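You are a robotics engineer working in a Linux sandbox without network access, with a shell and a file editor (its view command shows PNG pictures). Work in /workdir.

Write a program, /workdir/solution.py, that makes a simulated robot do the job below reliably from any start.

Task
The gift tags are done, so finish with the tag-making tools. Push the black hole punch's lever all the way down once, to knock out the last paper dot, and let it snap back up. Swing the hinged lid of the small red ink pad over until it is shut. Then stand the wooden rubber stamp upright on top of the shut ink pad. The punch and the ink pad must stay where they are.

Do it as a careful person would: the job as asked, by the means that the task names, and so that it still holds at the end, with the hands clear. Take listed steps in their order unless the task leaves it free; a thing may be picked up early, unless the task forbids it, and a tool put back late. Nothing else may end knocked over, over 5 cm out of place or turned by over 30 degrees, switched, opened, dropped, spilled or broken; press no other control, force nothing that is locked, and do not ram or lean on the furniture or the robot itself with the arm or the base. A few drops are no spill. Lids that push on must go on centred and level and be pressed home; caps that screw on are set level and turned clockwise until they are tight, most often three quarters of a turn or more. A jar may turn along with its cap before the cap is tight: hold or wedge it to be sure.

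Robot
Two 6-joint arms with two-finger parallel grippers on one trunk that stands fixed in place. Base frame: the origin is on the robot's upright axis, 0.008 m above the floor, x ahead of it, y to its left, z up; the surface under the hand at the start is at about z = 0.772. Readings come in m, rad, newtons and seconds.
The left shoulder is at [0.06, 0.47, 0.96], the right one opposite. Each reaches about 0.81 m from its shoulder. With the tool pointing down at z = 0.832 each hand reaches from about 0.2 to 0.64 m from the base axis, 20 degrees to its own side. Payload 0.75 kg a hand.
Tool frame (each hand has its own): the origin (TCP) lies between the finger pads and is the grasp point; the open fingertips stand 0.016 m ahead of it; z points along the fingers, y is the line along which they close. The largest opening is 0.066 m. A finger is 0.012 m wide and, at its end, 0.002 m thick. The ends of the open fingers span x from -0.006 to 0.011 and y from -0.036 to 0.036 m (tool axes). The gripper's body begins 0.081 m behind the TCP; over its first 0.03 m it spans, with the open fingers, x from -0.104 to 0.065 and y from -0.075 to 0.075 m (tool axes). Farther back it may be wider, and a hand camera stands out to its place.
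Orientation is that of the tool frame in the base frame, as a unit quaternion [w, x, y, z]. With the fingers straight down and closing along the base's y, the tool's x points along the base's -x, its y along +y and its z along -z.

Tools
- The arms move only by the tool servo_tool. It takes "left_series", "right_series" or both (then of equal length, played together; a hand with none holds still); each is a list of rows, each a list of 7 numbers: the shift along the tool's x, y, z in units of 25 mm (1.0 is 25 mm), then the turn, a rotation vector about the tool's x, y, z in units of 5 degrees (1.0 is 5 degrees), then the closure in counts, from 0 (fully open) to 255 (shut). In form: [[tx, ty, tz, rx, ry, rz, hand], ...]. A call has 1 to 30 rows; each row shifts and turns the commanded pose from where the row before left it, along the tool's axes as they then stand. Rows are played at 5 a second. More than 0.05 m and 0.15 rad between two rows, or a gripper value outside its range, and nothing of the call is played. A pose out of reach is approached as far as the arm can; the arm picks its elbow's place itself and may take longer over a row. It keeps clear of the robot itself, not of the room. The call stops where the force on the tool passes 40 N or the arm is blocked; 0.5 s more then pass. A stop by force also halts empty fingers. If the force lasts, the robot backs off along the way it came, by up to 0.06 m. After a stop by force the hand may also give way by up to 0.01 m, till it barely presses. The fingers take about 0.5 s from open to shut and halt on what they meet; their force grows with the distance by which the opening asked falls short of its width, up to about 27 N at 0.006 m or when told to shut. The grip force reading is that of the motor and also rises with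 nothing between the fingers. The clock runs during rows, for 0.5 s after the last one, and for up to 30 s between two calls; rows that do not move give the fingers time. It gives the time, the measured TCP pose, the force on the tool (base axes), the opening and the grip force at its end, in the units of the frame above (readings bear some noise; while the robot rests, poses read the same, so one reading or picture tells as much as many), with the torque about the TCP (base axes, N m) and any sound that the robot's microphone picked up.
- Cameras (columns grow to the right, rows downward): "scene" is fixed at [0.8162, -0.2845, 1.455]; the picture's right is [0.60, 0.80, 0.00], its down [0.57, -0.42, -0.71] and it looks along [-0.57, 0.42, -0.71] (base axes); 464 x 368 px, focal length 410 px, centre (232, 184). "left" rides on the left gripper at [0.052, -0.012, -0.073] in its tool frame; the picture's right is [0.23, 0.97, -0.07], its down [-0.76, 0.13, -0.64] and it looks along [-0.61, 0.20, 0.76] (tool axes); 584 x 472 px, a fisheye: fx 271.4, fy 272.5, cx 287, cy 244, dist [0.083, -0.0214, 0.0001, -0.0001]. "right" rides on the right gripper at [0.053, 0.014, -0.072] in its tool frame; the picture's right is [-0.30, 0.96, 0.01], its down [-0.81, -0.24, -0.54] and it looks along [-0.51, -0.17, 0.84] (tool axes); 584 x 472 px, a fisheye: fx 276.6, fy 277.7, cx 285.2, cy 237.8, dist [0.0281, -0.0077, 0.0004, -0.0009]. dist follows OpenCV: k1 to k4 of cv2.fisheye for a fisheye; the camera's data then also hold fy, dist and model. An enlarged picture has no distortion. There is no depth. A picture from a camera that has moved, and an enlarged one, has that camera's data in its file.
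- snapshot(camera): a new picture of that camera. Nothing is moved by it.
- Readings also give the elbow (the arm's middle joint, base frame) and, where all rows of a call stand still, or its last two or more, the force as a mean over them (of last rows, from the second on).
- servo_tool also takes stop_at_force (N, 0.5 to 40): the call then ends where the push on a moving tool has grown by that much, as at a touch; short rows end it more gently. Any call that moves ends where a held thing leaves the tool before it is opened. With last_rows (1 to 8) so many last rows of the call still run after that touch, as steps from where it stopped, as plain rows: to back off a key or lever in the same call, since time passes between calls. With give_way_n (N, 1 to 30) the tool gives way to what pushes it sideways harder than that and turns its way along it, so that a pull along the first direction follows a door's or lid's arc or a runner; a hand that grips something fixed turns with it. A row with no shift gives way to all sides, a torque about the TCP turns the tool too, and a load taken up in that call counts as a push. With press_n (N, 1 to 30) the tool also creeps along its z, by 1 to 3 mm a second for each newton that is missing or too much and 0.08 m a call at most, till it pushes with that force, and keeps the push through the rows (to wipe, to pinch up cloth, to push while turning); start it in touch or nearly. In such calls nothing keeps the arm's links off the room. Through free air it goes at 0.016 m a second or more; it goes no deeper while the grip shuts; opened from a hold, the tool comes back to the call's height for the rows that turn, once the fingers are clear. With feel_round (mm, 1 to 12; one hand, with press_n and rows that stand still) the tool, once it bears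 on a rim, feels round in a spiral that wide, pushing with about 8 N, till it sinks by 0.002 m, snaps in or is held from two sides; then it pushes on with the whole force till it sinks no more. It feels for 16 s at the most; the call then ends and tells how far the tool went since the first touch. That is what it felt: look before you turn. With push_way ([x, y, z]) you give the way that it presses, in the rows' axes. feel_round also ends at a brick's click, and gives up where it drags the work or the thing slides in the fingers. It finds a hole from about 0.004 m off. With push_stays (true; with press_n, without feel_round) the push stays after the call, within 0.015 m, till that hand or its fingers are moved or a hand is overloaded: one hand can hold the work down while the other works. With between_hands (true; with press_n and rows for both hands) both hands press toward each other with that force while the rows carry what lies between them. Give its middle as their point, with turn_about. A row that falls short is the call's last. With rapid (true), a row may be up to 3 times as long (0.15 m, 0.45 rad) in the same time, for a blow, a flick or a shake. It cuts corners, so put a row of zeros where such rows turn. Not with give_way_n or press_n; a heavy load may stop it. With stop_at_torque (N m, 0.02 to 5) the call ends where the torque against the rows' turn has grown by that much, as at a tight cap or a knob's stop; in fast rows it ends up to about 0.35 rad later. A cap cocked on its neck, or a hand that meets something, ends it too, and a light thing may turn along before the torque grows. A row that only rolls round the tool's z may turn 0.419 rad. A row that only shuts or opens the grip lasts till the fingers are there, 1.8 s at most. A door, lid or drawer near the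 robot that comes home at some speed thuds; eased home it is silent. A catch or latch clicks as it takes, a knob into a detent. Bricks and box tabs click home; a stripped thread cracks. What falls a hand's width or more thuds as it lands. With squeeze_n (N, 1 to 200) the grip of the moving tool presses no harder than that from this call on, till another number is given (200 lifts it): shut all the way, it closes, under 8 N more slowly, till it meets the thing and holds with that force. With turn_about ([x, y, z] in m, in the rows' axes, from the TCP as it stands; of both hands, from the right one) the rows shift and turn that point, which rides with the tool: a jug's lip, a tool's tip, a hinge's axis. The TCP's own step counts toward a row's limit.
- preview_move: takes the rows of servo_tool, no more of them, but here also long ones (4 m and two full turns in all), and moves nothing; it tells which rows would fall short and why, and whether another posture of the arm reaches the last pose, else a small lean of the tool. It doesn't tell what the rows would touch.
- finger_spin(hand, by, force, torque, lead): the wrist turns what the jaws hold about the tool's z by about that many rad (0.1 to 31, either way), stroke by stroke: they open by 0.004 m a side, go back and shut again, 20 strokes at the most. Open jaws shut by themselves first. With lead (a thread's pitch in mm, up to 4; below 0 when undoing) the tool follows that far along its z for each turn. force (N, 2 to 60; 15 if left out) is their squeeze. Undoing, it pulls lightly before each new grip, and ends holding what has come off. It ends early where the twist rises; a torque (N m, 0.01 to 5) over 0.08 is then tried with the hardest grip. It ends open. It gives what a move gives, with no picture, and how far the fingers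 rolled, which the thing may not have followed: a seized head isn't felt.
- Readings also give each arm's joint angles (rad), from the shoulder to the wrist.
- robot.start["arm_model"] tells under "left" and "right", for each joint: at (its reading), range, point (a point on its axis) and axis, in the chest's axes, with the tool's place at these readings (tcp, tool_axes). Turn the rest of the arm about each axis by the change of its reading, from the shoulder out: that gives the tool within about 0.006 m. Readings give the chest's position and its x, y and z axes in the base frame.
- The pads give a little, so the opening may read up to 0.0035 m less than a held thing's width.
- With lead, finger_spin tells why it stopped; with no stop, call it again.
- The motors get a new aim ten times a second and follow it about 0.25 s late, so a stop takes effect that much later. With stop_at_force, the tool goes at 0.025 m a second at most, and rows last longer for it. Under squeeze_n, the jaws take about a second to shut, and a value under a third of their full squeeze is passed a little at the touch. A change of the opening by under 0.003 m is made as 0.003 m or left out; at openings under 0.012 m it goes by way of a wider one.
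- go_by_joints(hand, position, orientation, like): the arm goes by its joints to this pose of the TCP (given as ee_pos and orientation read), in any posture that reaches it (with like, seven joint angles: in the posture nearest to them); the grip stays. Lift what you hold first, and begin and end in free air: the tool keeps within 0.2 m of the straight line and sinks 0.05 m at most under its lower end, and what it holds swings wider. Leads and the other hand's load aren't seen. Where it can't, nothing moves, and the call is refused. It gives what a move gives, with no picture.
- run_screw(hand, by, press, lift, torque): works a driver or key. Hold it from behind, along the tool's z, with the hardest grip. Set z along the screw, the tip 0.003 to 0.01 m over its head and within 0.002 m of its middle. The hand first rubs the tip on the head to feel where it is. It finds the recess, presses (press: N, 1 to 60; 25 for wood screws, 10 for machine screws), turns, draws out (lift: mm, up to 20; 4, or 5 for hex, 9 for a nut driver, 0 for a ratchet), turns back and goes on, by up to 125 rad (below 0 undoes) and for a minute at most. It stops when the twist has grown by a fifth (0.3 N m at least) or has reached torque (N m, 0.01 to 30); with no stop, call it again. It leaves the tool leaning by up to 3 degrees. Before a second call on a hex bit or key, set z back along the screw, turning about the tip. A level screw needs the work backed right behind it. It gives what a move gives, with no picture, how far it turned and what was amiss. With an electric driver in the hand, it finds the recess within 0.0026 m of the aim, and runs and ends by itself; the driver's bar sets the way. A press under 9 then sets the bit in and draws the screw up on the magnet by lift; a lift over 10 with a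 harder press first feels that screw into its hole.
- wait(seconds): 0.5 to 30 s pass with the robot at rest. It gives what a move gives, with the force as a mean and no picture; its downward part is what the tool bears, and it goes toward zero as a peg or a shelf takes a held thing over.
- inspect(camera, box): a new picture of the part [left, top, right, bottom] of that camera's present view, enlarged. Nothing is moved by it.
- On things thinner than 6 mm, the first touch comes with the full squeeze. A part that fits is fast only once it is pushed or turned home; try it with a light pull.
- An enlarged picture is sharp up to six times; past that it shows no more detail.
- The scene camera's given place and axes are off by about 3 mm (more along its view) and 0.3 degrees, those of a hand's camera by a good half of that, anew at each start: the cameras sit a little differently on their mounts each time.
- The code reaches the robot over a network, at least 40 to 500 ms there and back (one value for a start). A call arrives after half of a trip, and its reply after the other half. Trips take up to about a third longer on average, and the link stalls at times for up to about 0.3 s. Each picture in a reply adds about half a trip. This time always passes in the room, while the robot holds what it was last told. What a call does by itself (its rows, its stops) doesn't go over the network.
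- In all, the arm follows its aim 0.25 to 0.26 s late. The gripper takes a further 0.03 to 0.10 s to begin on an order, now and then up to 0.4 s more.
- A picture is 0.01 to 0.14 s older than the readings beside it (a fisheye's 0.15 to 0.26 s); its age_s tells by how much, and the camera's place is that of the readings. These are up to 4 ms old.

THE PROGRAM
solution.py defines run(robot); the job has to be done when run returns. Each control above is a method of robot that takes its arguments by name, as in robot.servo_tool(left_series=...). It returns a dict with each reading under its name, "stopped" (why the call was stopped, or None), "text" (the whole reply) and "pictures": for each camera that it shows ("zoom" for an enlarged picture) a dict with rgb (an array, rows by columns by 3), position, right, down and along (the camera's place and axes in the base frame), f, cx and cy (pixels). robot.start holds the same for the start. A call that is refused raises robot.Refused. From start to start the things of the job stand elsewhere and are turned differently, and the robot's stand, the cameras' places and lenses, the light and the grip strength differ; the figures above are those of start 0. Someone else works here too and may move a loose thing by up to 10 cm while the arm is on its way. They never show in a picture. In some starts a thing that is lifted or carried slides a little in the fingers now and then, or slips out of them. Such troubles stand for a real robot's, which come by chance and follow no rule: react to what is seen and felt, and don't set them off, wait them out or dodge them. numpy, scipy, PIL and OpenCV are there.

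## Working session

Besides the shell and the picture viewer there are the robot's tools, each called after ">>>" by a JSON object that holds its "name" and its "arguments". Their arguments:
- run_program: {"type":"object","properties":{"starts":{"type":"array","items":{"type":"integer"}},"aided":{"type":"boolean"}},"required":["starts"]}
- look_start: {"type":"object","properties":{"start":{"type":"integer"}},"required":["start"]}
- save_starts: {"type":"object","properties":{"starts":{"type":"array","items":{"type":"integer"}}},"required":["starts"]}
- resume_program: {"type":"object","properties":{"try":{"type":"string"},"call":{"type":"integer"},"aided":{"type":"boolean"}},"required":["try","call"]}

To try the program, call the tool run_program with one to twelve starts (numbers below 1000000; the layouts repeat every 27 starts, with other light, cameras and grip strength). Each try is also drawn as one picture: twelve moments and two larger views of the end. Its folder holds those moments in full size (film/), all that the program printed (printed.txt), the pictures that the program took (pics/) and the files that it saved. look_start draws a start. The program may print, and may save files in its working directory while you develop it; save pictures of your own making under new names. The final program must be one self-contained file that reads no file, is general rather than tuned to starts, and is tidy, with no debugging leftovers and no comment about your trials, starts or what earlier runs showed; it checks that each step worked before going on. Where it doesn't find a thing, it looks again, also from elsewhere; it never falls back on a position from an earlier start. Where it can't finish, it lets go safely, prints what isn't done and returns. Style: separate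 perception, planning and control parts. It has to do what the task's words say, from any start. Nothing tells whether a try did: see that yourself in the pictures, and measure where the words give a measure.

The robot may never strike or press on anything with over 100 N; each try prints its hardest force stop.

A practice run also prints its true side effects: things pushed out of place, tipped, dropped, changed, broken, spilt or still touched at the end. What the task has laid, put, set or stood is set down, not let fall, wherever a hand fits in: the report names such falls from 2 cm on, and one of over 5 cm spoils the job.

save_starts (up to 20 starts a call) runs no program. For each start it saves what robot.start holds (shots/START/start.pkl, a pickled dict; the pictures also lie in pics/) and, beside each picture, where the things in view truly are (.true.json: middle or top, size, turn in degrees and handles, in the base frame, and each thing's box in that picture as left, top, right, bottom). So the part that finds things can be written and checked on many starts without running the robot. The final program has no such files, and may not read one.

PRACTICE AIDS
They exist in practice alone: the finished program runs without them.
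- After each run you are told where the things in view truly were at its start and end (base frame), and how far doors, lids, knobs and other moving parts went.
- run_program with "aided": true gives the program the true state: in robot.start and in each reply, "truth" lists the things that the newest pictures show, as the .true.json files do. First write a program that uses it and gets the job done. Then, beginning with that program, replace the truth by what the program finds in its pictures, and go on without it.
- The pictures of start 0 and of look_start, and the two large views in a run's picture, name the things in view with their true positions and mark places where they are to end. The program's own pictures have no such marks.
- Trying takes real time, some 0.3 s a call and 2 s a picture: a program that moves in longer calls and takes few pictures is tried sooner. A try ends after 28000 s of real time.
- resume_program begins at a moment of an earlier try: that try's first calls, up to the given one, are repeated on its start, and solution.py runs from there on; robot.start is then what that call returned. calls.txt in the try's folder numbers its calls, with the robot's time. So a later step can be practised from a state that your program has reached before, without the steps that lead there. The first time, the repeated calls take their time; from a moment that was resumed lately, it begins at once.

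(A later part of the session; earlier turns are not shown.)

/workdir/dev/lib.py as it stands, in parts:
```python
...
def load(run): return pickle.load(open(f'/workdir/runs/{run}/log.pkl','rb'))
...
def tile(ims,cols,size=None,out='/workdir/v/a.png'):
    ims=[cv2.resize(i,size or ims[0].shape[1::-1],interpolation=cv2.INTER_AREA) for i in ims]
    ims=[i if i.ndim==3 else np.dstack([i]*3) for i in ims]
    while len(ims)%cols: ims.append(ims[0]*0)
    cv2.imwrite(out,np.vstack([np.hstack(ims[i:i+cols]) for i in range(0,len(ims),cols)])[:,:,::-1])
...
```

```bash
cd /workdir && cat src/26_things.py src/28_eyes.py
```

```text
@dataclass(frozen=True, eq=False)
class Thing:
    """A thing as it lies: its pose, its size against the usual one, and how far its
    hinged part is swung. Its own axes start under its middle, x along its longer side."""

    pose: np.ndarray
    size: float = 1.0
    swing: float = 0.0
    cue, two_faced, caught = "black", False, False

    @property
    def place(self):
        return self.pose[:3, 3]

    def point(self, own_point):
        return carry(self.pose, self.size * np.asarray(own_point))

    def layers(self):
        return [(cue, self.point(solid)) for cue, solid in self.build()]

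    def solids(self):
        return [solid for _, solid in self.layers()]

    def changed(self, values):
        """The thing shifted and turned about its middle by values[:6], resized and swung."""
        middle = frame(np.eye(3), self.point(self.MIDDLE))
        pose = nudged(middle, values[:6]) @ inverse(middle) @ self.pose
        return replace(self, pose=pose, size=float(np.clip(self.size + values[6], 0.9, 1.1)),
                       swing=float(np.clip(self.swing + values[7], 0.0, self.FULL_SWING)))

    def ways_to_lie(self, height):
        return [self]

    def twins(self):
        """The poses in which the thing looks just the same."""
        return [self, replace(self, pose=self.pose @ frame(turn(np.pi * UP), 0.0))][:1 + self.two_faced]

    def distance_from(self, other):
        """How far the rim of its foot lies from where the other's does."""
        rim = lathed((0.0, self.RADIUS))
        return np.linalg.norm(carry(self.pose, rim) - carry(other.pose, rim), axis=1).max()


class Punch(Thing):
    NAME, RADIUS, HEIGHTS, CONVINCING = "hole punch", 0.05, (0.012, 0.045), 0.2
    MIDDLE = np.array([0.0, 0.0, 0.03])
    PIVOT, HANDLE = np.array([0.0, 0.0275, 0.033]), np.array([0.0, -0.035, 0.0685])
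    FULL_SWING = np.radians(16)
    BASE = rounded_block(0.0545, (-0.05, 0.05), (0.0, 0.015), 0.007)
    HEAD = rounded_block(0.0495, (0.0, 0.04), (0.01, 0.034), 0.005)
    LEVER = np.array([[side * half_width, y, z] for side in (1, -1) for half_width, y, z in (
        (50.5, 28, 33), (50.5, 33, 37), (50.5, -10, 60), (50.5, -30, 66), (50, -42, 69), (45, -48.6, 68))]) / 1000

    def build(self):
        return [("black", self.BASE), ("black", self.HEAD), ("black", carry(hinged(self.PIVOT, self.swing), self.LEVER))]

    def handle(self, swing):
        return self.point(carry(hinged(self.PIVOT, swing), self.HANDLE))


class Pad(Thing):
    NAME, RADIUS, HEIGHTS, CONVINCING = "ink pad", 0.026, (0.015,), 0.3
    MIDDLE = np.array([0.0, 0.0, 0.01])
    PIVOT, TOP = np.array([0.0, 0.0288, 0.0128]), np.array([0.0, 0.0, 0.019])
    FULL_SWING = np.pi
    CASE = rounded_block(0.037, (-0.0255, 0.0255), (0.0, 0.012), 0.004)
    FELT = block((-0.032, 0.032), (-0.02125, 0.02125), (0.0128, 0.0155))
    LID_SIDE, LID_END, LID_GAP = 0.037, 0.083, 0.0066
    LID = rounded_block(LID_SIDE, (0.0315, LID_END), (LID_GAP, 0.0128), 0.004)

    @property
    def cue(self):
        return "red" if self.swing < 2 else "black"

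    @property
    def shut(self):
        return self.swing > self.FULL_SWING - 0.12

    two_faced = shut

    @property
    def caught(self):
        """Whether the lid lies flat, where a catch holds it."""
        return self.swing < 0.45

    def build(self):
        return [("black", self.CASE), ("red", self.FELT), ("black", carry(hinged(self.PIVOT, self.swing), self.LID))]

    def ways_to_lie(self, height):
        return [self] + [replace(self, swing=swing) for swing in np.linspace(0, self.FULL_SWING, 3) if not self.caught]


class Stamp(Thing):
    NAME, RADIUS, HEIGHTS, CONVINCING = "rubber stamp", 0.018, (0.014, 0.064), 0.52
    cue, two_faced = "wood", True
    MIDDLE, KNOB = np.array([0.0, 0.0, 0.035]), np.array([0.0, 0.0, 0.064])
    KNOB_WIDTH, FULL_SWING = 0.0305, 0.0
    PARTS = [block((-0.031, 0.031), (-0.016, 0.016), (0.003, 0.0205)),
             lathed((0.0205, 0.0095), (0.042, 0.00775)),
             lathed((0.042, 0.00775), (0.052, 0.011)),
             lathed((0.052, 0.011), (0.060, 0.0145), (0.066, 0.01525), (0.072, 0.01275), (0.0775, 0.00775))]

    def build(self):
        return [("wood", part) for part in self.PARTS]

    @property
    def tilt(self):
        return np.arccos(np.clip(self.pose[2, 2], -1, 1))

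    def ways_to_lie(self, height):
        """As it is, and on the table: upright, on its long side, on its short side."""
        rests = (([0, 0, 0], 0.0), ([np.pi / 2, 0, 0], 0.016), ([0, 1.89, 0], 0.036))
        return [self] + [replace(self, pose=frame(turn(tip), [*self.place[:2], height + lift])) for tip, lift in rests]


SLIDING = np.array([0.002, 0.002, 0, 0, 0, 0.05, 0, 0])
TUMBLING = np.array([0.002, 0.002, 0.002, 0.05, 0.05, 0.05, 0, 0])
SWINGING = np.array([0, 0, 0, 0, 0, 0, 0, 0.06])


def scorer(thing, evidence, with_edges):
    """A measure of how well things like this one, and near it, explain the pictures."""
    areas = np.array([each.judge(thing.layers())[1] for each in evidence]) + 300

    def score(trial):
        layers = trial.layers()
        total, _, _, edges = np.array([each.judge(layers, with_edges) for each in evidence]).T
        return np.mean(total / areas + 0.7 * edges)

    return score


def fit(thing, evidence, freedom, fine=True):
    """The thing moved, as far as it has the freedom, to where it suits the pictures best."""
    score = scorer(thing, evidence, with_edges=fine)
    values, _ = climb(lambda values: score(thing.changed(values)), np.zeros(8),
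                      freedom * (1 if fine else 4), halvings=3 if fine else 2)
    return thing.changed(values)


def support(thing, evidence):
    """Up to 1 for each picture: how fully it shows the thing's looks on it and not round it."""
    layers, middle = thing.layers(), thing.point(thing.MIDDLE)
    swollen = [(layers[0][0], middle + (solid - middle) * 1.4) for _, solid in layers]
    total, area, _, _ = np.array([each.judge(layers) for each in evidence]).T
    wider, wider_area, _, _ = np.array([each.judge(swollen + layers) for each in evidence]).T
    return np.sum(0.65 * total / area - 0.35 * (wider - total) / np.maximum(wider_area - area, 0.5 * area))


def sight(thing, evidence):
    """Up to 1 for each picture: how much it shows of the place where the thing should be."""
    return sum(shown / area for _, area, shown, _ in (each.judge(thing.layers()) for each in evidence))


def likeness(thing, evidence):
    return support(thing, evidence) / max(sight(thing, evidence), 0.3 * len(evidence), 0.6)


def conviction(thing, evidence):
    """Grows with each picture that shows the thing well, and falls with each that does not."""
    return support(thing, evidence) - 0.8 * thing.CONVINCING * max(sight(thing, evidence), 1.0)


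def doubtful(thing, evidence):
    return sight(thing, evidence) > 0.6 and likeness(thing, evidence) < thing.CONVINCING


def gone(thing, evidence):
    """Whether the pictures show the thing's place without the thing."""
    return sight(thing, evidence) > 0.6 and likeness(thing, evidence) < 0.6 * thing.CONVINCING


def likely_places(like, evidence, count):
    """The places on the table over which most pictures show a blob of this thing's colour."""
    cells = evidence[0].table.cells[50:510:4, 40:-40:4] * [1, 1, 0]
    votes = np.mean([sample(getattr(each, like.cue), each.view.project(cells + like.point(height * UP) * UP))
                     for each in evidence for height in like.HEIGHTS], axis=0)
    radius = like.RADIUS / 0.004
    blobs = blur(votes, radius / 2) - 0.7 * blur(votes, 1.5 * radius)
    peaks = blobs == cv2.dilate(blobs, np.ones((int(radius) * 2 + 1,) * 2))
    return cells[peaks][np.argsort(-blobs[peaks])[:count]]


def best_of(rivals, evidence, freedom):
    """Of several guesses at one thing in one place, the one that can be fitted best."""
    first = rivals[0]
    rivals = sorted((fit(thing, evidence, freedom, fine=False) for thing in rivals), key=scorer(first, evidence, False))
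    return max((fit(thing, evidence, freedom) for thing in [first] + rivals[-2:]), key=scorer(first, evidence, True))


def search(like, evidence):
    """The best match, anywhere on the table, for a thing that lies the way this one does."""
    found = [fit(like, evidence, SLIDING, fine=False)]
    for place in likely_places(like, evidence, 6):
        x, y, _ = place - like.point(like.MIDDLE)
        trials = [like.changed([x, y, 0, 0, 0, yaw, 0, 0]) for yaw in np.arange(16) * np.pi / 8]
        found.append(fit(max(trials, key=scorer(trials[0], evidence, False)), evidence, SLIDING, fine=False))
    best = max(found, key=lambda thing: conviction(thing, evidence))
    return best_of([best.changed([0, 0, 0, 0, 0, yaw, 0, 0]) for yaw in np.arange(4) * np.pi / 2], evidence, SLIDING)


def find(like, evidence):
    """The thing as the pictures show it now, or None where they do not show it."""
    found = [search(way, evidence) for way in like.ways_to_lie(evidence[0].table.height)]
    best = max(found, key=lambda thing: conviction(thing, evidence))
    best = min(best.twins(), key=like.distance_from)
    return best if likeness(best, evidence) > best.CONVINCING else None


def with_size(thing, evidence):
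    """The thing at the size that the pictures show."""
    trials = [fit(replace(thing, size=size), evidence, SLIDING) for size in np.linspace(0.94, 1.06, 7)]
    return max(trials, key=scorer(thing, evidence, True))


def with_swing(thing, evidence):
    """The thing, close to where it was, with its hinged part as the pictures show it."""
    swings = np.linspace(0, thing.FULL_SWING, int(thing.FULL_SWING / 0.4) + 2)
    best = best_of([thing] + [replace(thing, swing=swing) for swing in swings], evidence, SLIDING + SWINGING)
    return fit(replace(best, swing=0.0), evidence, SLIDING) if best.caught else best


def in_hand(stamp, hand, evidence):
    """The held stamp, which may have slid in the fingers or swung between them."""
    swung = [replace(stamp, pose=hand @ frame(turn([0, angle, 0]), 0.0) @ inverse(hand) @ stamp.pose)
             for angle in (0.0, 0.4, -0.4, 0.9, -0.9)]
    return best_of(swung, evidence, TUMBLING)


class Eyes:
    """Takes the pictures and gives them their places in the map's axes."""

    def __init__(self, robot, arms):
        self.robot, self.arms = robot, arms
        pictures = robot.start["pictures"]
        self.scene = View(pictures["scene"])
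        self.levelling = np.eye(4)
        self.mounts = {arm: inverse(arm.read_pose) @ View(pictures[arm.side]).pose for arm in arms}
        self.calibration = Calibration(self.scene.pose[:3, 3])
        self.table, self.calibrated = None, False

    def hand_pose(self, arm):
        return self.calibration.true_pose(arm.linkage, arm.joints)

    def arm_solids(self, arm):
        return arm.linkage.solids(arm.joints, arm.opening, self.hand_pose(arm))

    def enlarged(self, box):
        return View(self.robot.inspect(camera="scene", box=[int(edge) for edge in box])["pictures"]["zoom"])

    def levelled(self, view):
        view.pose = self.levelling @ view.pose
        for arm in self.arms:
            view.hide(self.arm_solids(arm))
        return view

    def overview(self):
        """All of the table that the scene camera sees, three times enlarged."""
        size = np.array(self.scene.shown.shape[::-1])
        pixels = self.scene.project(block(np.linspace(0.25, 0.72, 24), np.linspace(-0.45, 0.45, 46), [TABLE_GUESS]))
        corners = block(*np.linspace(0, size * 2 / 3 - 3, 3).T, [0])[:, :2]
        tiles = [self.enlarged([*low, *(low + size / 3 + 3)]) for low in corners
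                 if np.all((pixels > low) & (pixels < low + size / 3), axis=1).sum() > 5]
        return self.levelled(stitched(self.robot.start["pictures"]["scene"], tiles, 3))

    def close_ups(self, places, margin):
        """The scene camera's enlarged view round these places; none if they are outside its field."""
        points = carry(inverse(self.levelling), places)[:, None] + lathed((0.0, margin), (0.07, margin / 2))
        pixels = np.clip(self.scene.project(points.reshape(-1, 3)), 0, self.scene.shown.shape[::-1])
        if np.ptp(pixels, axis=0).min() < 20:
            return []
        return [self.levelled(self.enlarged([*pixels.min(axis=0), *pixels.max(axis=0)]))]

    def shoot(self, arm):
        """A hand camera's view with the fingers masked, its arm, and the arm's posture."""
        view = View(self.robot.snapshot(camera=arm.side)["pictures"][arm.side])
        view.pose = self.mounts[arm]
        view.hide([edge_points(finger_solid(sign, arm.opening), 0.01) for sign in (1, -1)], 3 if self.calibrated else 10)
        view.pose = self.hand_pose(arm) @ self.mounts[arm]
        others = [solid for other in self.arms if other is not arm for solid in self.arm_solids(other)[2:]]
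        view.hide([solid for solid in others if carry(inverse(view.pose), solid)[:, 2].min() > 0], 3)
        return view, arm, arm.joints

    def fix(self, view, arm, joints):
        """Place a hand view on the map and learn from it where the hand truly is."""
        view.pose = expected = self.calibration.true_pose(arm.linkage, joints) @ self.mounts[arm]
        matches = self.table.locate(view)
        if matches and self.calibration.learn(arm.linkage, joints, view.pose @ inverse(self.mounts[arm])):
            return matches
        view.pose = expected
        return None

    def draw_map(self, scene, height, shots):
        """Start the map and the calibration afresh; gives the sightings of the table."""
        self.table, self.calibration = TableMap(height, scene), Calibration(scene.pose[:3, 3])
        fixes = [(shot, self.fix(*shot)) for shot in shots]
        if {arm for (_, arm, _), matches in fixes if matches} != set(self.arms):
            raise Trouble("the hand cameras do not recognise the table top")
        return [(view, *matches) for (view, _, _), matches in fixes if matches]

    def calibrate(self, scene, shots):
        """Find the cameras' mounts, the table's height and the arms' errors from a survey."""
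        for arm in self.arms:
            self.mounts[arm] = true_mount([view for view, owner, _ in shots if owner is arm], self.mounts[arm])
        correction = level_scene_camera(scene, TABLE_GUESS, self.draw_map(scene, TABLE_GUESS, shots))
        self.levelling, scene.pose = correction @ self.levelling, correction @ scene.pose
        self.draw_map(scene, TABLE_GUESS, shots)
        eye = scene.pose[2, 3]
        self.draw_map(scene, eye + (TABLE_GUESS - eye) / self.calibration.scale, shots)
        self.calibrated = True

    def take_in(self, scene, shots):
        """Evidence from a tour of the table, the scene camera's first."""
        if self.calibrated:
            for shot in shots:
                self.fix(*shot)
        else:
            self.calibrate(scene, shots)
        return self.weigh([scene] + [view for view, _, _ in shots])

    def weigh(self, views):
        self.table.merge(views)
        return [Evidence(view, self.table) for view in views]

    def look(self, arm, place):
        """Evidence from this arm's camera, and from the scene camera round a place."""
        shot = self.shoot(arm)
        close_ups = self.close_ups([place], 0.1)
        self.fix(*shot)
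        return self.weigh([shot[0]] + close_ups)

    def look_round(self, places):
        """Evidence from the scene camera alone, over these places and well round them."""
        return [Evidence(view, self.table) for view in self.close_ups(places, 0.14)]
```

```bash
cd /workdir && cat src/22_calib.py src/24_cues.py; cat dev/dbg.py dev/mk.sh dev/x_pinch.py dev/an22.py
```

```text
def level_scene_camera(scene, height, sightings):
    """The small turn of the scene camera about the table's middle that makes the table
    flat and level for all hand views. Sightings are (view, pixels, places)."""
    middle = frame(np.eye(3), [0.45, 0.0, height])

    def correction(tilt):
        return middle @ frame(turn([*tilt, 0.0]), 0.0) @ inverse(middle)

    def misfit(values):
        change = correction(values[:2])
        eye = carry(change, scene.pose[:3, 3])
        parts = [values[:2] / 0.005]
        for (view, pixels, places), twist in zip(sightings, values[2:].reshape(-1, 6)):
            rays = carry(change, places) - eye
            on_table = eye + rays * ((height - eye[2]) / rays[:, 2:])
            parts.append((view.project(on_table, nudged(view.pose, twist)) - pixels).ravel() / 0.3)
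        return np.concatenate(parts)

    fit = least_squares(misfit, np.zeros(2 + 6 * len(sightings)), loss="soft_l1", x_scale=0.01, max_nfev=15)
    return correction(fit.x[:2])


class Calibration:
    """A running estimate of how the hands' true poses differ from the read ones.

    Both arms share the map's shift, turn and scale against the base. Each has its own
    joint offsets, joint bending, a slow drift, and what is left of its camera's mount error.
    """

    MIDDLE = np.array([0.45, 0.0, 0.78])
    SHARED = [0.005] * 3 + [0.002, 0.002, 0.006] + [0.02]
    OFFSETS = [0.01, 0.01, 0.01, 0.03, 0.03, 0.05]
    BENDING = [0.001, 0.001, 0.002, 0.008, 0.008, 0.001]
    DRIFT = [0.0003] * 3 + [0.001] * 3
    MOUNT = [0.0004] * 3 + [0.003] * 3
    NOISE = [0.0003] * 3 + [0.0015] * 3

    def __init__(self, eye):
        self.eye = eye
        spread = np.array(self.SHARED + 2 * (self.OFFSETS + self.BENDING + self.DRIFT + self.MOUNT))
        self.state, self.covariance = np.zeros(len(spread)), np.diag(spread ** 2)

    @property
    def scale(self):
        """How much too large the map is."""
        return 1 + self.state[6]

    @staticmethod
    def first_column(linkage):
        return 7 if linkage.sign > 0 else 31

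    def effects(self, linkage, joints):
        """The read tool pose, and how each unknown moves the true one away from it."""
        pose, jacobian = linkage.pose_and_jacobian(joints)
        effect = np.zeros((6, len(self.state)))
        effect[:, :6] = np.eye(6)
        effect[:3, 3:6] = np.cross(np.eye(3), pose[:3, 3] - self.MIDDLE).T
        effect[:3, 6] = pose[:3, 3] - self.eye
        first = self.first_column(linkage)
        effect[:, first:first + 18] = np.hstack([jacobian, jacobian * linkage.gravity(joints), np.eye(6)])
        return pose, effect

    def true_pose(self, linkage, joints):
        pose, effect = self.effects(linkage, joints)
        return nudged(pose, effect @ self.state)

    def joints_for(self, linkage, pose, near):
        """The joint readings, close to the given ones, at which the tool truly has this pose."""
        for _ in range(4):
            jacobian = linkage.pose_and_jacobian(near)[1]
            error = twist_between(self.true_pose(linkage, near), pose)
            near = near + jacobian.T @ np.linalg.solve(jacobian @ jacobian.T + 1e-5 * np.eye(6), error)
        if np.abs(error).max() > 0.002 or near[2] < linkage.LEAST_BEND:
            raise Trouble("a pose on the way is out of the arm's reach")
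        return near

    def learn(self, linkage, joints, seen_pose):
        """Take in a tool pose that the hand's camera has measured, unless it is far-fetched."""
        pose, effect = self.effects(linkage, joints)
        drift = self.first_column(linkage) + 12 + np.arange(6)
        effect[:, drift + 6] = np.kron(np.eye(2), pose[:3, :3])
        self.covariance[drift, drift] += np.square(self.DRIFT)
        surprise = twist_between(pose, seen_pose) - effect @ self.state
        weight = np.linalg.inv(effect @ self.covariance @ effect.T + np.diag(np.square(self.NOISE)))
        if surprise @ weight @ surprise > 400:
            return False
        gain = self.covariance @ effect.T @ weight
        self.state = self.state + gain @ surprise
        self.covariance = self.covariance - gain @ effect @ self.covariance
        return True


# ======================================================================================
# Perception: the things
# ======================================================================================

class Evidence:
    """What each pixel of a view says for (up to 1) or against (down to -1) a kind of thing."""

    def __init__(self, view, table):
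        self.view, self.table = view, table
        cover, over_table = table.cover(view)
        self.telling = view.shown * over_table
        self.cover = self.graded(cover)

    def graded(self, values):
        return (np.clip(values, -1, 1) * self.telling).astype(np.float32)

    @cached_property
    def colour(self):
        """Red over green, red over blue, and brightness, as logarithms against the table's."""
        logs = np.log(blur(self.view.rgb.astype(np.float32), 0.6) + 12)
        green, tints = logs[..., 1], logs[..., :1] - logs[..., 1:]
        bare = self.cover < -0.5
        if bare.sum() < 500:
            bare[:] = True
        table = np.column_stack([green[bare], tints[bare]])[::5]
        shades = np.array([np.median(part, axis=0) for part in np.array_split(table[table[:, 0].argsort()], 10)])[4:]
        return [tints[..., i] - np.interp(green, shades[:, 0], shades[:, i + 1]) for i in (0, 1)] + [green - shades[0, 0]]

    @cached_property
    def red(self):
        over_green, over_blue, _ = self.colour
        return self.graded((np.minimum(over_green, over_blue + 0.1) - 0.42) / 0.1)

    @cached_property
    def wood(self):
        over_green, over_blue, brightness = self.colour
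        least = np.interp(self.view.exposed[..., 0], [60, 170, 245], [0.30, 0.22, 0.07])
        least += 0.3 * np.clip(0.1 - brightness, 0, 0.6)
        warm = np.clip(np.minimum((over_blue / least - 1) / 0.3, (0.55 - over_green) / 0.1), -1, 1)
        glaring = np.where(self.view.exposed.min(axis=2) > 200, 0.5 * self.cover, -1)
        return self.graded(np.maximum(warm, glaring))

    @cached_property
    def black(self):
        over_green, over_blue, brightness = self.colour
        return self.graded(np.minimum.reduce([self.cover, (0.75 - brightness) / 0.2, (0.4 - over_green) / 0.1,
                                              (0.65 - over_blue) / 0.1]))

    @cached_property
    def edges(self):
        """The squares and product of the picture's slopes, against those round about."""
        logs = blur(np.log(self.view.rgb.astype(np.float32) + 20), 0.8)
        across, down = (cv2.Sobel(logs, cv2.CV_32F, *order, scale=0.125) for order in ((1, 0), (0, 1)))
        tensor = np.dstack([(a * b).mean(axis=2) for a, b in ((across, across), (across, down), (down, down))])
        usual = blur(tensor[..., 0] + tensor[..., 2], 4) + 0.012 ** 2
        return tensor * (self.view.shown / usual)[..., None]

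    def judge(self, layers, with_edges=False):
        """Paint (cue, solid) layers into the view, one over the other. Gives the cues' sum
        over them, their area, the part of it that is shown, and how well they lie on edges."""
        outlines = [cv2.convexHull(self.view.project(solid).astype(np.float32))[:, 0] for _, solid in layers]
        corners = np.vstack(outlines)
        size = np.array(self.view.shown.shape[::-1])
        low = np.clip(corners.min(axis=0) - 3, 0, size).astype(int)
        high = np.clip(corners.max(axis=0) + 4, 0, size).astype(int)
        if np.any(high <= low) or np.ptp(corners) > 4000:
            return 0.0, 1.0, 0.0, 0.0
        window = np.s_[low[1]:high[1], low[0]:high[0]]
        cues = sorted({cue for cue, _ in layers})
        painted = np.zeros((high - low)[::-1], np.uint8)
        for (cue, _), outline in zip(layers, outlines):
            cv2.fillConvexPoly(painted, np.round((outline - low) * 16).astype(np.int32), 1 + cues.index(cue), shift=4)
        total = sum(float(getattr(self, cue)[window][painted == 1 + i].sum()) for i, cue in enumerate(cues))
        area = max(cv2.countNonZero(painted), 1, *map(cv2.contourArea, outlines))
        shown = cv2.countNonZero(painted * self.telling[window])
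        return total, area, shown, self.outline_support(outlines, painted, low) if with_edges else 0.0

    def outline_support(self, outlines, painted, low):
        starts = np.vstack(outlines)
        sides = np.vstack([np.roll(outline, -1, axis=0) for outline in outlines]) - starts
        lengths = np.linalg.norm(sides, axis=1) + 1e-6
        ends = np.cumsum(lengths)
        stations = (np.arange(400) + 0.5) * ends[-1] / 400
        side = np.searchsorted(ends, stations)
        along = (sides / lengths[:, None])[side]
        pixels = (starts[side] + along * (stations - ends[side] + lengths[side])[:, None])[None]
        borders = cv2.morphologyEx(painted, cv2.MORPH_GRADIENT, np.ones((3, 3), np.uint8))
        outer = sample(borders, pixels - low)[0] > 0
        xx, xy, yy = sample(self.edges, pixels)[0].T
        lengthwise = np.abs(xx * along[:, 0] ** 2 + 2 * xy * along[:, 0] * along[:, 1] + yy * along[:, 1] ** 2)
        support = np.clip(np.sqrt(np.abs(xx + yy - lengthwise)) - 1.5 * np.sqrt(lengthwise), -0.2, 2.5)
        return float(support[outer].sum() / max(outer.sum(), 1))



def _wrap(cls, name, fn):
    old = getattr(cls, name)
    def new(self, *a, **k):
        r = old(self, *a, **k); fn(self, r, *a, **k); return r
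    setattr(cls, name, new)
_wrap(Job, 'glide', lambda j, r, arm, poses, *a, **k: note('glide', arm.side, poses[-1], j.eyes.hand_pose(arm), arm.push))
_wrap(Job, 'approach', lambda j, r, kind, plan: note('plan', kind.NAME, [(m.arm.side, round(m.merit, 2), m.path.args) if isinstance(m, Move) else m for m in r], {k.NAME: (t.pose, t.size, t.swing) for k, t in j.things.items()}))
_wrap(Arm, 'follow', lambda a, r, *x, **k: note('follow', a.side, a.shortfall(), a.push))
_wrap(Eyes, 'fix', lambda e, r, v, arm, q: note('fix', arm.side, len(r[0]) if r else 0))
for _n in ('survey', 'press_lever', 'swing_lid', 'shut_lid', 'move_stamp'):
    _wrap(Job, _n, lambda j, r, *a, _n=_n: note('done', _n, {k.NAME: (t.pose, t.size, t.swing) for k, t in j.things.items()}))
cd /workdir; cat src/[0-5]*.py "$@" dev/rec.py > solution.py

def tell(robot, arm, tag):
    z=robot.snapshot(camera="scene")
    T={t['name']:t for t in (z['truth']['things'] if isinstance(z['truth'],dict) else z['truth'])}
    lid,pad=T.get('ink pad lid',{}),T.get('red ink pad',{})
    print(tag,lid.get('now'),pad.get('centre'),pad.get('yaw'),'w%.1f'%(arm.opening*1000),'s',(arm.shortfall()*1000).round(1),'F',arm.force.round(),*[x for x in arm.reply['text'].split('\n') if 'heard' in x])
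def pinch_path(heading, lean, pad):
    own = tool_at(tool_axes(heading, lean), np.array([0.0037, 0, 0.016]), np.array([0, 0.0575, 0.0068]))
    return [pad.pose @ shifted(own, h*UP) for h in (0.06, 0.011)] + [pad.pose @ hinged(pad.PIVOT, a) @ own for a in np.radians([0, 10, 20, 30])]
def plan_pinch(self):
    moves = [Move(arm, partial(pinch_path, h, l), -abs(l)*3) for arm in self.arms for h in (0, np.pi) for l in np.radians([0, 10, -10, 20, -20, 30, -30])]
    return next(zip(ranked(moves, self.pad, [self.room([self.punch, self.stamp])], FULL_OPENING)), None)
def run(robot):
    j = Job(robot); j.survey()
    m, = j.approach(Pad, plan_pinch); arm = m.arm; pad = j.things[Pad]
    print(arm.side, np.degrees(m.path.args), m.merit)
    arm.set_grip(35)
    j.glide(arm, m.path(pad)[:2], CAREFUL, within=0.001)
    pad = fit(pad, j.eyes.look(arm, pad.place), SLIDING / 2); P = m.path(pad)
    j.glide(arm, P[1:2], CREEPING, within=0.0008)
    j.glide(arm, P[2:3], CREEPING); tell(robot, arm, 'down'); j.eyes.look(arm, pad.place)
    arm.set_grip(SHUT); tell(robot, arm, 'shut')
    j.glide(arm, P[3:4], CREEPING, push=10); tell(robot, arm, '10'); j.eyes.look(arm, pad.place)
    j.glide(arm, P[4:5], CREEPING, push=10); tell(robot, arm, '20')
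    j.glide(arm, P[5:6], CREEPING); tell(robot, arm, '30'); j.eyes.look(arm, pad.place)
    arm.set_grip(40); tell(robot, arm, 'open')
    j.glide(arm, [shifted(P[5], -0.03*P[5][:3,2])], CREEPING); tell(robot, arm, 'away')
import sys; sys.path.insert(0,'/workdir/dev')
from lib import *
def pp(h,l,x,tilt,rot,pad):
    own=tool_at(tool_axes(h,l),np.array([0.0037,0,0.016]),np.array([x,0.0575,0.0068+0.005*abs(np.sin(l))]))
    return [pad.pose@hinged(pad.PIVOT,a)@own for a in np.radians([tilt,tilt+rot])]
for st in range(27):
    z,T=true_things(st); arms=arms_of(st); pad=T[Pad]; room=Room(z,T[Punch].solids()+T[Stamp].solids()); o=f'{st:2d} yaw{np.degrees(bearing(pad.pose[:,0])):5.0f}'
    for lean in (0,15,30,45,58):
        best=(999,'')
        for arm,h,s,x,tilt in itertools.product(arms,(0,np.pi),(1,-1),(-0.028,0,0.028),(0,-6)):
            P=pp(h,s*np.radians(lean),x,tilt,20,pad); k=max(map(arm.linkage.stretch,P))*1000
            if k<best[0] and min(room.hand_gap(p,0.058) for p in P)>0.008 and (k>592 or reachable(arm.linkage,P)): best=(k,arm.side[0])
        o+=' | %3.0f %s'%best
    print(o)
```

```bash
cd /workdir && cat dev/lib.py dev/rec.py dev/lidan.py; ls runs | tr '\n' ' '; ls runs/023_*24*/ | head -20
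```

```text
import glob,pickle,sys,time,json
for f in sorted(glob.glob('/workdir/src/*.py')): exec(compile(open(f).read(),f,'exec'))
np.set_printoptions(precision=2,suppress=True,linewidth=190)
def load(run): return pickle.load(open(f'/workdir/runs/{run}/log.pkl','rb'))
class FakeRobot:
    def __init__(s,start): s.start=start
def truth(st):
    T={}
    for c in ['scene','left','right']:
        for t in json.load(open(f'/workdir/shots/{st}/pics/000_{c}.true.json'))['things']: T[t['name']]=t
    return T
def tile(ims,cols,size=None,out='/workdir/v/a.png'):
    ims=[cv2.resize(i,size or ims[0].shape[1::-1],interpolation=cv2.INTER_AREA) for i in ims]
    ims=[i if i.ndim==3 else np.dstack([i]*3) for i in ims]
    while len(ims)%cols: ims.append(ims[0]*0)
    cv2.imwrite(out,np.vstack([np.hstack(ims[i:i+cols]) for i in range(0,len(ims),cols)])[:,:,::-1])
def crop(e,th,cue=None,n=200,zoom=1.4,extra=()):
    v=getattr(e,'view',e); P=[v.project(s) for s in th.solids()]
    A=np.vstack(P);c=(A.max(0)+A.min(0))/2;S=n/(np.ptp(A,axis=0).max()*zoom)
    src=v.rgb if cue is None else np.dstack([(getattr(e,cue)*127+128).astype(np.uint8)]*3)
    im=cv2.warpAffine(src,np.c_[np.eye(2)*S,n/2-c*S],(n,n),flags=cv2.INTER_CUBIC)
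    for q in P: cv2.polylines(im,[cv2.convexHull(np.round((q-c)*S+n/2).astype(np.int32))],True,(0,255,0),1)
    for q in extra: cv2.polylines(im,[cv2.convexHull(np.round((v.project(q)-c)*S+n/2).astype(np.int32))],True,(255,255,0),1)
    return im
def true_things(st):
    T=truth(st); z=T['rubber stamp']['foot_top_z'][0]; out={}
    for kind,tn in((Punch,'hole punch'),(Pad,'red ink pad'),(Stamp,'rubber stamp')):
        t=T.get(tn,{'centre':[.482,.23],'yaw':-39}); out[kind]=kind(frame(turn(np.radians(t['yaw'])*UP),[*t['centre'][:2],z]))
    return z,out
def arms_of(st):
    start=pickle.load(open(f'/workdir/shots/{st}/start.pkl','rb')); return [Arm(FakeRobot(start),s) for s in SIDES]
class Replay:
    class Refused(Exception): pass
    def __init__(s,run): s.L=[l for l in load(run) if l[0]!='note']; s.start=s.L[0][2]; s.i=0
    def __getattr__(s,name):
        def call(**k):
            s.i+=1
            if s.i>=len(s.L) or s.L[s.i][0]!=name: raise StopIteration(f'replay diverged at {s.i}')
            r=s.L[s.i][2]
            if 'refused' in r: raise s.Refused(r['refused'])
            return r
        return call
def sub(p,*pairs):
    s=open(p).read()
    for a,b in pairs:
        assert s.count(a)==1,(p,a,s.count(a)); s=s.replace(a,b)
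    open(p,'w').write(s)
class Walk:
    """Walks a log's pictures, whatever program made it."""
    Refused=Exception
    def __init__(s,run):
        s.A=load(run); s.start=s.A[0][2]; s.k=0; s.i=0; s.job=Job(s); s.eyes=s.job.eyes; s.notes=[]
    def snapshot(s,**k): return s.cur
    inspect=snapshot
    def events(s):
        for l in s.A[1:]:
            if l[0]=='note': s.notes.append(l[1]); yield 'note',l[1]; continue
            s.i+=1; s.cur=l[2]
            if 'left_ee_pos' in l[2]:
                for a in s.job.arms: a.take(l[2])
                yield 'move',l
            elif l[0]=='snapshot': yield 'shot',s.eyes.shoot(s.job.arms[l[1]['camera']=='right'])
            elif l[0]=='inspect': yield 'zoom',View(l[2]['pictures']['zoom'])
    def survey(s):
        s.ev=s.events(); shots=[]; tiles=[]
        for k,v in s.ev:
            if k=='shot': shots.append(v)
            elif k=='zoom': tiles.append(v)
            elif tiles: break
        return s.eyes.take_in(s.eyes.levelled(stitched(s.start['pictures']['scene'],tiles,3)),shots)
    def looks(s):
        """(arm, evidence) for each later hand shot with its close-ups"""
        shot=None; z=[]
        for k,v in s.ev:
            if k=='zoom': z.append(s.eyes.levelled(v))
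            elif k=='shot': shot=v; z=[]; s.eyes.fix(*v); s.hand=s.eyes.hand_pose(v[1]); s.opening=v[1].opening
            elif k=='move' and shot:
                if 0<len(z)<=2: yield shot[1],s.eyes.weigh([shot[0]]+z[:1])+[Evidence(v,s.eyes.table) for v in z[1:]]
                shot=None


import pickle as _pickle, time as _time, traceback as _tb
_LOG = []
def note(*a):
    _LOG.append(('note', a, None))
class _Rec:
    def __init__(s, robot):
        s._r = robot; s.start = robot.start; s.Refused = robot.Refused
        _LOG.append(('start', {}, robot.start))
    def __getattr__(s, name):
        f = getattr(s._r, name)
        def call(**k):
            try: r = f(**k)
            except s.Refused as e:
                _LOG.append((name, k, {'refused': str(e)})); raise
            _LOG.append((name, k, r)); return r
        return call
_run = run
def run(robot):
    try: _run(_Rec(robot))
    finally: _pickle.dump(_LOG, open('log.pkl', 'wb'))
import sys; sys.path.insert(0,'/workdir/dev')
from lib import *
def lidan(run):
    L=load(run); on=False; i=-1
    for k,l in enumerate(L):
        if l[0]!='note': i+=1; last=l[2]; continue
        n=l[1]
        if n[0]=='plan':
            on=n[1]=='ink pad'
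            if on:
                P=n[3]['ink pad'][0]
                a=n[2][0][2]; print(run,i,'lift',n[2][0][0],a[0]*1000,np.degrees(a[1:4]).round(),a[4],'hold',np.degrees(n[2][1][2]).round() if n[2][1] else None,'rel',n[2][2],'pad',P[:3,3]*1000,np.degrees(bearing(P[:,0])).round(1),'swing %.0f'%np.degrees(n[3]['ink pad'][2])); side=n[2][0][0]; f=a[4]
        if on and n[0]=='glide' and n[1]==side:
            o='left' if side=='right' else 'right'
            tip=lambda pose: carry(inverse(P),carry(pose,fingertip(f,FULL_OPENING)))*1000
            print('   ',i,'goal',tip(n[2]).round(1),'at',tip(n[3]).round(1),'F',np.round(last.get(side+'_mean force',last[side+'_force'])),'holder z',last[o+'_ee_pos'][2],np.round(last[o+'_force']))
        if n[0]=='done' and n[1] in('swing_lid','survey'): on=False
if __name__=='__main__':
    for r in sys.argv[1:]: lidan(r)
003_start0 003_start12 003_start15 003_start6 004_start0 004_start12 004_start5 005_start13 005_start22 005_start9 006_start1 006_start12 006_start15 006_start2 006_start24 006_start28 006_start3 006_start8 007_start0 007_start9 008_start0 008_start21 009_start0 010_start0 011_start11 011_start24 011_start7 012_start0 012_start1 012_start2 013_start10 013_start3 013_start4 013_start5 013_start6 013_start7 013_start8 013_start9 014_start7 015_start13 015_start14 015_start15 015_start16 015_start18 015_start19 015_start21 015_start22 015_start26 015_start3 016_start13 016_start18 016_start19 016_start20 016_start21 016_start53 016_start80 017_start80 018_start80 019_start80 020_start80 021_start11 021_start12 021_start14 021_start16 021_start17 021_start20 022_start20 022_start22 022_start23 022_start26 022_start3 022_start8 023_start15 023_start23 023_start24 023_start25 023_start26 023_start41 023_start45 023_start49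 024_start24 024_start26 024_start41 025_start41 calls.txt
film
film.png
log.pkl
pics
printed.txt
solution.py
```

```bash
cd /workdir && cat > dev/an23.py <<'E'
import sys; sys.path.insert(0,'/workdir/dev')
from lib import *
import os
for run in sorted(os.listdir('/workdir/runs')):
    if not '012'<=run[:3]<='023' or not os.path.exists(f'/workdir/runs/{run}/log.pkl'): continue
    L=load(run); out=[]; on=False; neg=0; mx=0; snd=[]
    for l in L:
        if l[0]=='note':
            n=l[1]
            if n[0]=='plan': on=n[1]=='ink pad'
            if on and n[0]=='follow': neg=min(neg,n[3])
        elif on and 'text' in l[2]:
            snd+=[x[-30:] for x in l[2]['text'].split('\n') if 'heard' in x]
    print(run,neg,snd[:3])
E
python3 dev/an23.py; cat runs/024_start2[46]/printed.txt runs/024_start41/printed.txt
```

```text
012_start0 0 []
012_start1 0 []
012_start2 0 []
013_start10 0 []
013_start3 0 []
013_start4 0 []
013_start5 0 []
013_start6 0 []
013_start7 0 []
013_start8 0 []
013_start9 0 []
014_start7 0 []
015_start13 0 []
015_start14 0 []
015_start15 0 []
015_start16 0 []
015_start18 0 []
015_start19 0 []
015_start21 0 []
015_start22 0 []
015_start26 0 []
015_start3 0 []
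016_start13 0 []
016_start18 0 []
016_start19 0 []
016_start20 0 []
016_start21 0 []
016_start53 0 []
016_start80 0 []
017_start80 0 []
018_start80 0 []
019_start80 0 []
020_start80 0 []
021_start11 0 []
021_start12 0 []
021_start14 0 []
021_start16 0 []
021_start17 0 []
021_start20 0 []
022_start20 0 []
022_start22 0 []
022_start23 0 []
022_start26 -4.0 []
022_start3 0 []
022_start8 0 []
023_start15 0 []
023_start23 0 []
023_start24 -6.0 []
023_start25 0 []
023_start26 -4.0 []
023_start41 0 ['heard: click']
023_start45 0 []
023_start49 0 []
left [180. -10.] -1.0645436305353901
down -0.0 [0.395, 0.045, 0.785] -97.0 w57.1 s [-0.1  0.2 -2.2] F [-6.  6.  4.]
shut -0.0 [0.397, 0.045, 0.785] -97.0 w51.2 s [-0.1  0.2 -2.1] F [-7.  7.  4.]
10 29.8 [0.398, 0.046, 0.793] -97.0 w51.2 s [-1.6 -0.7  0.2] F [ 14. -13.   1.]
20 29.3 [0.396, 0.045, 0.789] -96.0 w51.2 s [-0.1  0.2 -0.7] F [ 11. -12.   2.]
30 29.4 [0.399, 0.044, 0.785] -97.0 w51.2 s [-2.1  1.4 -1.6] F [ 12. -15.  -4.]
open 30.6 [0.398, 0.043, 0.785] -96.0 w56.1 s [-2.8  1.8 -3.4] F [-3.  4.  1.]
away 30.6 [0.396, 0.044, 0.785] -96.0 w56.1 s [-2.1  2.5  0.3] F [ 12. -13.  -8.]
Traceback (most recent call last):
  File "solution.py", line 1847, in run
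    try: _run(_Rec(robot))
         ~~~~^^^^^^^^^^^^^
  File "solution.py", line 1814, in run
    m, = j.approach(Pad, plan_pinch); arm = m.arm; pad = j.things[Pad]
         ~~~~~~~~~~^^^^^^^^^^^^^^^^^
  File "solution.py", line 1792, in new
    r = old(self, *a, **k); fn(self, r, *a, **k); return r
  File "solution.py", line 1605, in approach
    raise Trouble(f"the hands cannot get at the {kind.NAME}")
<run_path>.Trouble: the hands cannot get at the ink pad
Traceback (most recent call last):
  File "solution.py", line 1847, in run
    try: _run(_Rec(robot))
         ~~~~^^^^^^^^^^^^^
  File "solution.py", line 1814, in run
    m, = j.approach(Pad, plan_pinch); arm = m.arm; pad = j.things[Pad]
         ~~~~~~~~~~^^^^^^^^^^^^^^^^^
  File "solution.py", line 1792, in new
    r = old(self, *a, **k); fn(self, r, *a, **k); return r
  File "solution.py", line 1605, in approach
    raise Trouble(f"the hands cannot get at the {kind.NAME}")
<run_path>.Trouble: the hands cannot get at the ink pad
```

```bash
cd /workdir && cat runs/025_start41/printed.txt; cat dev/x_stick.py dev/pics.py dev/tl.py dev/again.py; python3 dev/an22.py; ls runs/024_start24/pics | grep png | tail -12
```

```text
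0 -0.0 [0.519, 0.018, 0.792] -141.0 w0.0 s [ 0.5 -0.8 -0.3] F [-10.  12.   7.]
  up -0.0 [0.519, 0.018, 0.792] -141.0 w0.0 s [-0.3 -0.8 -2.8] F [  8. -13. -11.]
5 -0.0 [0.519, 0.018, 0.792] -141.0 w0.0 s [-0.7 -0.3  0.8] F [-7. 10. 10.]
  up -0.0 [0.519, 0.018, 0.792] -141.0 w0.0 s [-1.7 -1.4 -2.8] F [ 11. -14. -11.]
10 -0.0 [0.519, 0.018, 0.792] -141.0 w0.0 s [-1.4 -1.2  1. ] F [-8. 11. 14.]
  up -0.0 [0.52, 0.018, 0.792] -141.0 w0.0 s [-2.  -1.6 -2.4] F [ 12. -15. -11.]
15 -0.0 [0.52, 0.018, 0.792] -141.0 w0.0 s [-1.3 -1.3  1.2] F [-7. 10. 16.]
  up -0.0 [0.52, 0.017, 0.792] -141.0 w0.0 s [-0.9 -1.2 -2.7] F [ 11. -15. -12.]
19 -0.0 [0.52, 0.017, 0.792] -141.0 w0.0 s [-1.6 -1.6  1.1] F [-10.  11.  21.]
  up -0.0 [0.521, 0.017, 0.792] -141.0 w0.0 s [-1.6 -1.4 -3.2] F [ 12. -14. -11.]
23 -0.0 [0.521, 0.016, 0.792] -141.0 w0.0 s [-3.  -1.3  1.2] F [-10.  15.  24.]
  up -0.0 [0.521, 0.016, 0.792] -141.0 w0.0 s [-2.3 -2.1 -2.1] F [  9. -12. -10.]
28 -0.0 [0.522, 0.016, 0.792] -141.0 w0.0 s [-2.9 -1.3  1.1] F [-10.  12.  27.]
  up -0.0 [0.522, 0.015, 0.792] -141.0 w0.0 s [-2.2 -1.7 -2.1] F [ 12. -14. -11.]

def tell(robot, arm, tag):
    z=robot.snapshot(camera="scene")
    T={t['name']:t for t in (z['truth']['things'] if isinstance(z['truth'],dict) else z['truth'])}
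    lid,pad=T.get('ink pad lid',{}),T.get('red ink pad',{})
    print(tag,lid.get('now'),pad.get('centre'),pad.get('yaw'),'w%.1f'%(arm.opening*1000),'s',(arm.shortfall()*1000).round(1),'F',arm.force.round(),*[x for x in arm.reply['text'].split('\n') if 'heard' in x])

def run(robot):
    robot.start={**robot.start,**{'arm_model': {'left': {'at': [0.72902, 0.21852, 0.0, 1.46311, 0.00175, 1.47445, 0.7278], 'range': [[-3.05433, 3.05433], [-1.81514, 1.22173], [0.0, 0.0], [0.03491, 3.10669], [-3.05433, 3.05433], [-1.8326, 2.19911], [-3.05433, 3.05433]], 'point': [[0.06, 0.47, -0.0481], [0.06, 0.47, 0.0], [0.06, 0.47, 0.0], [0.1519, 0.388, 0.28], [0.3001, 0.2556, 0.2578], [0.3742, 0.1894, 0.2468], [0.373, 0.1902, 0.1421]], 'axis': [[0.0, 0.0, -1.0], [0.6661, 0.7459, 0.0], [0.0, 0.0, 0.0], [0.6661, 0.7459, 0.0], [-0.7413, 0.662, 0.1106], [0.6659, 0.746, -0.0018], [0.012, -0.0084, 0.9999]], 'slides': [False, False, False, False, False, False, False], 'tcp': [0.3719, 0.191, 0.0471], 'tool_axes': [[-0.9999, 0.0001, 0.0112], [0.0002, 1.0, 0.0084], [-0.0112, 0.0084, -0.9999]]}, 'right': {'at': [0.92293, 0.38135, 0.0, 1.1041, 0.00052, 1.67237, 0.92171], 'range': [[-3.05433, 3.05433], [-1.81514, 1.22173], [0.0, 0.0], [0.03491, 3.10669], [-3.05433, 3.05433], [-1.8326, 2.19911], [-3.05433, 3.05433]], 'point': [[0.06, -0.47, -0.048], [0.06, -0.47, 0.0], [0.06, -0.47, 0.0], [0.1607, -0.3369, 0.2563], [0.281, -0.178, 0.2734], [0.3411, -0.0986, 0.2819], [0.34, -0.0999, 0.1772]], 'axis': [[0.0, 0.0, 1.0], [-0.7974, 0.6035, 0.0], [0.0, 0.0, 0.0], [-0.7974, 0.6035, 0.0], [0.6013, 0.7945, 0.0854], [-0.7974, 0.6034, 0.0005], [-0.0101, -0.0125, -0.9999]], 'slides': [False, False, False, False, False, False, False], 'tcp': [0.3392, -0.1011, 0.0822], 'tool_axes': [[-1.0, -0.0005, 0.0093], [-0.0006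, 0.9999, -0.0125], [-0.0093, -0.0125, -0.9999]]}}, 'chest axes': [[1.0, 0.0001, 0.0], [-0.0001, 1.0, 0.0], [0.0, 0.0, 1.0]], 'chest position': [-0.0, -0.0, 0.9598]}}
    a=Arm(robot,'left'); a.grip=SHUT; a.aim_known=True
    for k,v in {'goal': [0.9275867315368059, 0.8620544771579484, 1.3382311610361601, -1.386670307588236, 0.38836311280279895, 0.06419522492416412], 'aim': [0.9245867315368059, 0.8545885280250556, 1.3265361886199114, -1.3906172743588023, 0.38506313225396954, 0.06728855758048781], 'way': [-1.0, 1.0, -1.0, -1.0, -1.0, 1.0], 'extra_lead': [[0.0, 0.0, 0.0, 0.0, 0.0, 0.0], [0.0, 0.0, 0.0, 0.0, 0.0, 0.0]]}.items(): setattr(a,k,np.array(v))
    q0=a.goal.copy(); q1=a.linkage.solve(shifted(a.linkage.pose(q0),0.008*UP),q0)
    for p in (0,5,10,15,19,23,28):
        a.follow([q0],CREEPING); a.follow([q0],CREEPING,push=p); tell(robot,a,p); a.ease(); a.follow([q1],CREEPING); tell(robot,a,'  up')
import sys; sys.path.insert(0,'/workdir/dev')
from lib import *
def pics(spec):
    run,calls=spec.split(':'); L=[l for l in load(run) if l[0]!='note']
    return [list(L[int(c)][2]['pictures'].values())[0]['rgb'] for c in calls.split(',')]
tile([np.array(p) for s in sys.argv[2:] for p in pics(s)],int(sys.argv[1]),(480,388))
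import sys; sys.path.insert(0,'/workdir/dev')
from lib import *
def timeline(run,a=0,b=9999):
    L=load(run); i=0
    for k,l in enumerate(L):
        if l[0]=='note':
            if a<=i<=b+1:
                n=l[1]
                if n[0]=='follow': print(f'   short {n[2]*1000} push {n[3]:.0f}',end='')
                elif n[0]=='fix': print(f'   fix {n[2]}',end='')
                elif n[0]=='done': print(f'\n== {n[1]}',end='')
                elif n[0]=='plan': print(f'\n== plan {n[1]}',[m[:2] for m in n[2] if isinstance(m,tuple)],end='')
                elif n[0]!='glide': print('  ',n,end='')
            continue
        if a<=i<=b and l[0]!='start':
            r=l[2]
            if 'refused' in r: print(f'\n{i} {l[0]} REFUSED {r["refused"]}',end='')
            elif l[0] in('servo_tool','go_by_joints'):
                s=l[1].get('hand') or [x[:-7] for x in l[1] if x.endswith('series')][0]
                f=np.array(r.get(s+'_mean force',r[s+'_force']))
                snd=[x for x in r['text'].split('\n') if 'heard' in x]
                print(f'\n{i} t{r["t"]:.0f} {s[0]} n{len(l[1].get(s+"_series",[]))} z{r[s+"_ee_pos"][2]*1000:.1f} F{np.round(f).astype(int)} w{r[s+"_grip_width"]*1000:.0f}',r['stopped'] or '',*snd,end='')
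            else: print(f'\n{i} {l[0]} {l[1].get("camera")}',end='')
        i+=1
    print()
if __name__=='__main__': timeline(sys.argv[1],*map(int,sys.argv[2:]))
import sys; sys.path.insert(0,'/workdir/dev')
from lib import *
run,a,b,slow=sys.argv[1],int(sys.argv[2]),int(sys.argv[3]),int(sys.argv[4])
A=load(run); L=[l for l in A if l[0]!='note']
calls=[L[i][1] for i in range(a,b+1) if L[i][0]=='servo_tool']
open('/workdir/solution.py','w').write(f'''
import numpy as np
CALLS={calls!r}
def tell(robot):
    z=robot.snapshot(camera="scene")
    T={{t['name']:t for t in (z['truth']['things'] if isinstance(z['truth'],dict) else z['truth'])}}
    lid,pad=T.get('ink pad lid',{{}}),T.get('red ink pad',{{}})
    print(lid.get('now'),pad.get('centre',[0]),pad.get('yaw'),end='; ')
def run(robot):
    tell(robot)
    for n,c in enumerate(CALLS):
        key=list(c)[0]; k={slow} if n==0 else 1
        rows=[[v/k for v in r[:6]]+r[6:] for r in c[key] for _ in range(k)]
        for i in range(0,len(rows),30): robot.servo_tool(**{{key:rows[i:i+30]}})
        tell(robot)
'''+open('/workdir/dev/rec.py').read())
 0 yaw   58 | 573 l | 520 r | 467 r | 536 l | 999 
 1 yaw   26 | 545 r | 519 r | 611 r | 654 r | 999 
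 2 yaw   59 | 518 l | 476 r | 451 r | 458 l | 999 
 3 yaw  -25 | 999  | 999  | 999  | 999  | 999 
 4 yaw  -30 | 594 l | 638 l | 653 r | 664 r | 999 
 5 yaw  -69 | 507 l | 559 l | 593 r | 575 r | 999 
 6 yaw   44 | 469 r | 415 r | 422 r | 594 l | 999 
 7 yaw   63 | 504 r | 449 r | 430 r | 353 r | 999 
 8 yaw  136 | 591 l | 536 l | 484 l | 600 r | 999 
 9 yaw   10 | 612 r | 572 r | 537 r | 510 r | 999 
10 yaw   58 | 471 l | 462 l | 490 l | 502 l | 999 
11 yaw   15 | 556 r | 520 r | 494 r | 484 r | 999 
12 yaw -160 | 586 r | 539 r | 517 r | 509 r | 999 
13 yaw  -17 | 647 r | 671 r | 697 r | 721 r | 999 
14 yaw -141 | 640 r | 612 r | 593 r | 999  | 999 
15 yaw  -35 | 592 l | 564 l | 690 l | 733 l | 999 
16 yaw   93 | 521 l | 483 l | 463 l | 451 l | 999 
17 yaw   -6 | 620 r | 603 r | 605 r | 720 r | 999 
18 yaw -173 | 582 r | 544 r | 508 r | 481 r | 999 
19 yaw -107 | 546 l | 518 l | 999  | 999  | 999 
20 yaw  118 | 573 l | 517 l | 464 l | 569 r | 999 
21 yaw   99 | 471 r | 433 r | 435 r | 578 r | 999 
22 yaw  165 | 544 r | 520 r | 498 r | 482 r | 999 
23 yaw  124 | 556 l | 501 l | 447 l | 593 r | 999 
24 yaw  -97 | 565 l | 548 l | 528 r | 509 r | 999 
25 yaw -151 | 546 r | 493 r | 443 r | 406 r | 999 
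26 yaw   -1 | 702 l | 667 r | 762 r | 999  | 999 
057_left.png
058_zoom.png
060_scene.png
062_scene.png
063_left.png
064_zoom.png
066_scene.png
069_scene.png
070_left.png
071_zoom.png
073_scene.png
075_scene.png
```

```bash
cd /workdir && python3 - <<'E'
import sys; sys.path.insert(0,'/workdir/dev')
from lib import *
from PIL import Image
ims=[np.array(Image.open(f'runs/024_start24/pics/{n}.png').convert('RGB')) for n in ('057_left','063_left','070_left','071_zoom')]
tile(ims,2,(584,472))
E
```

```text
(no output)
```

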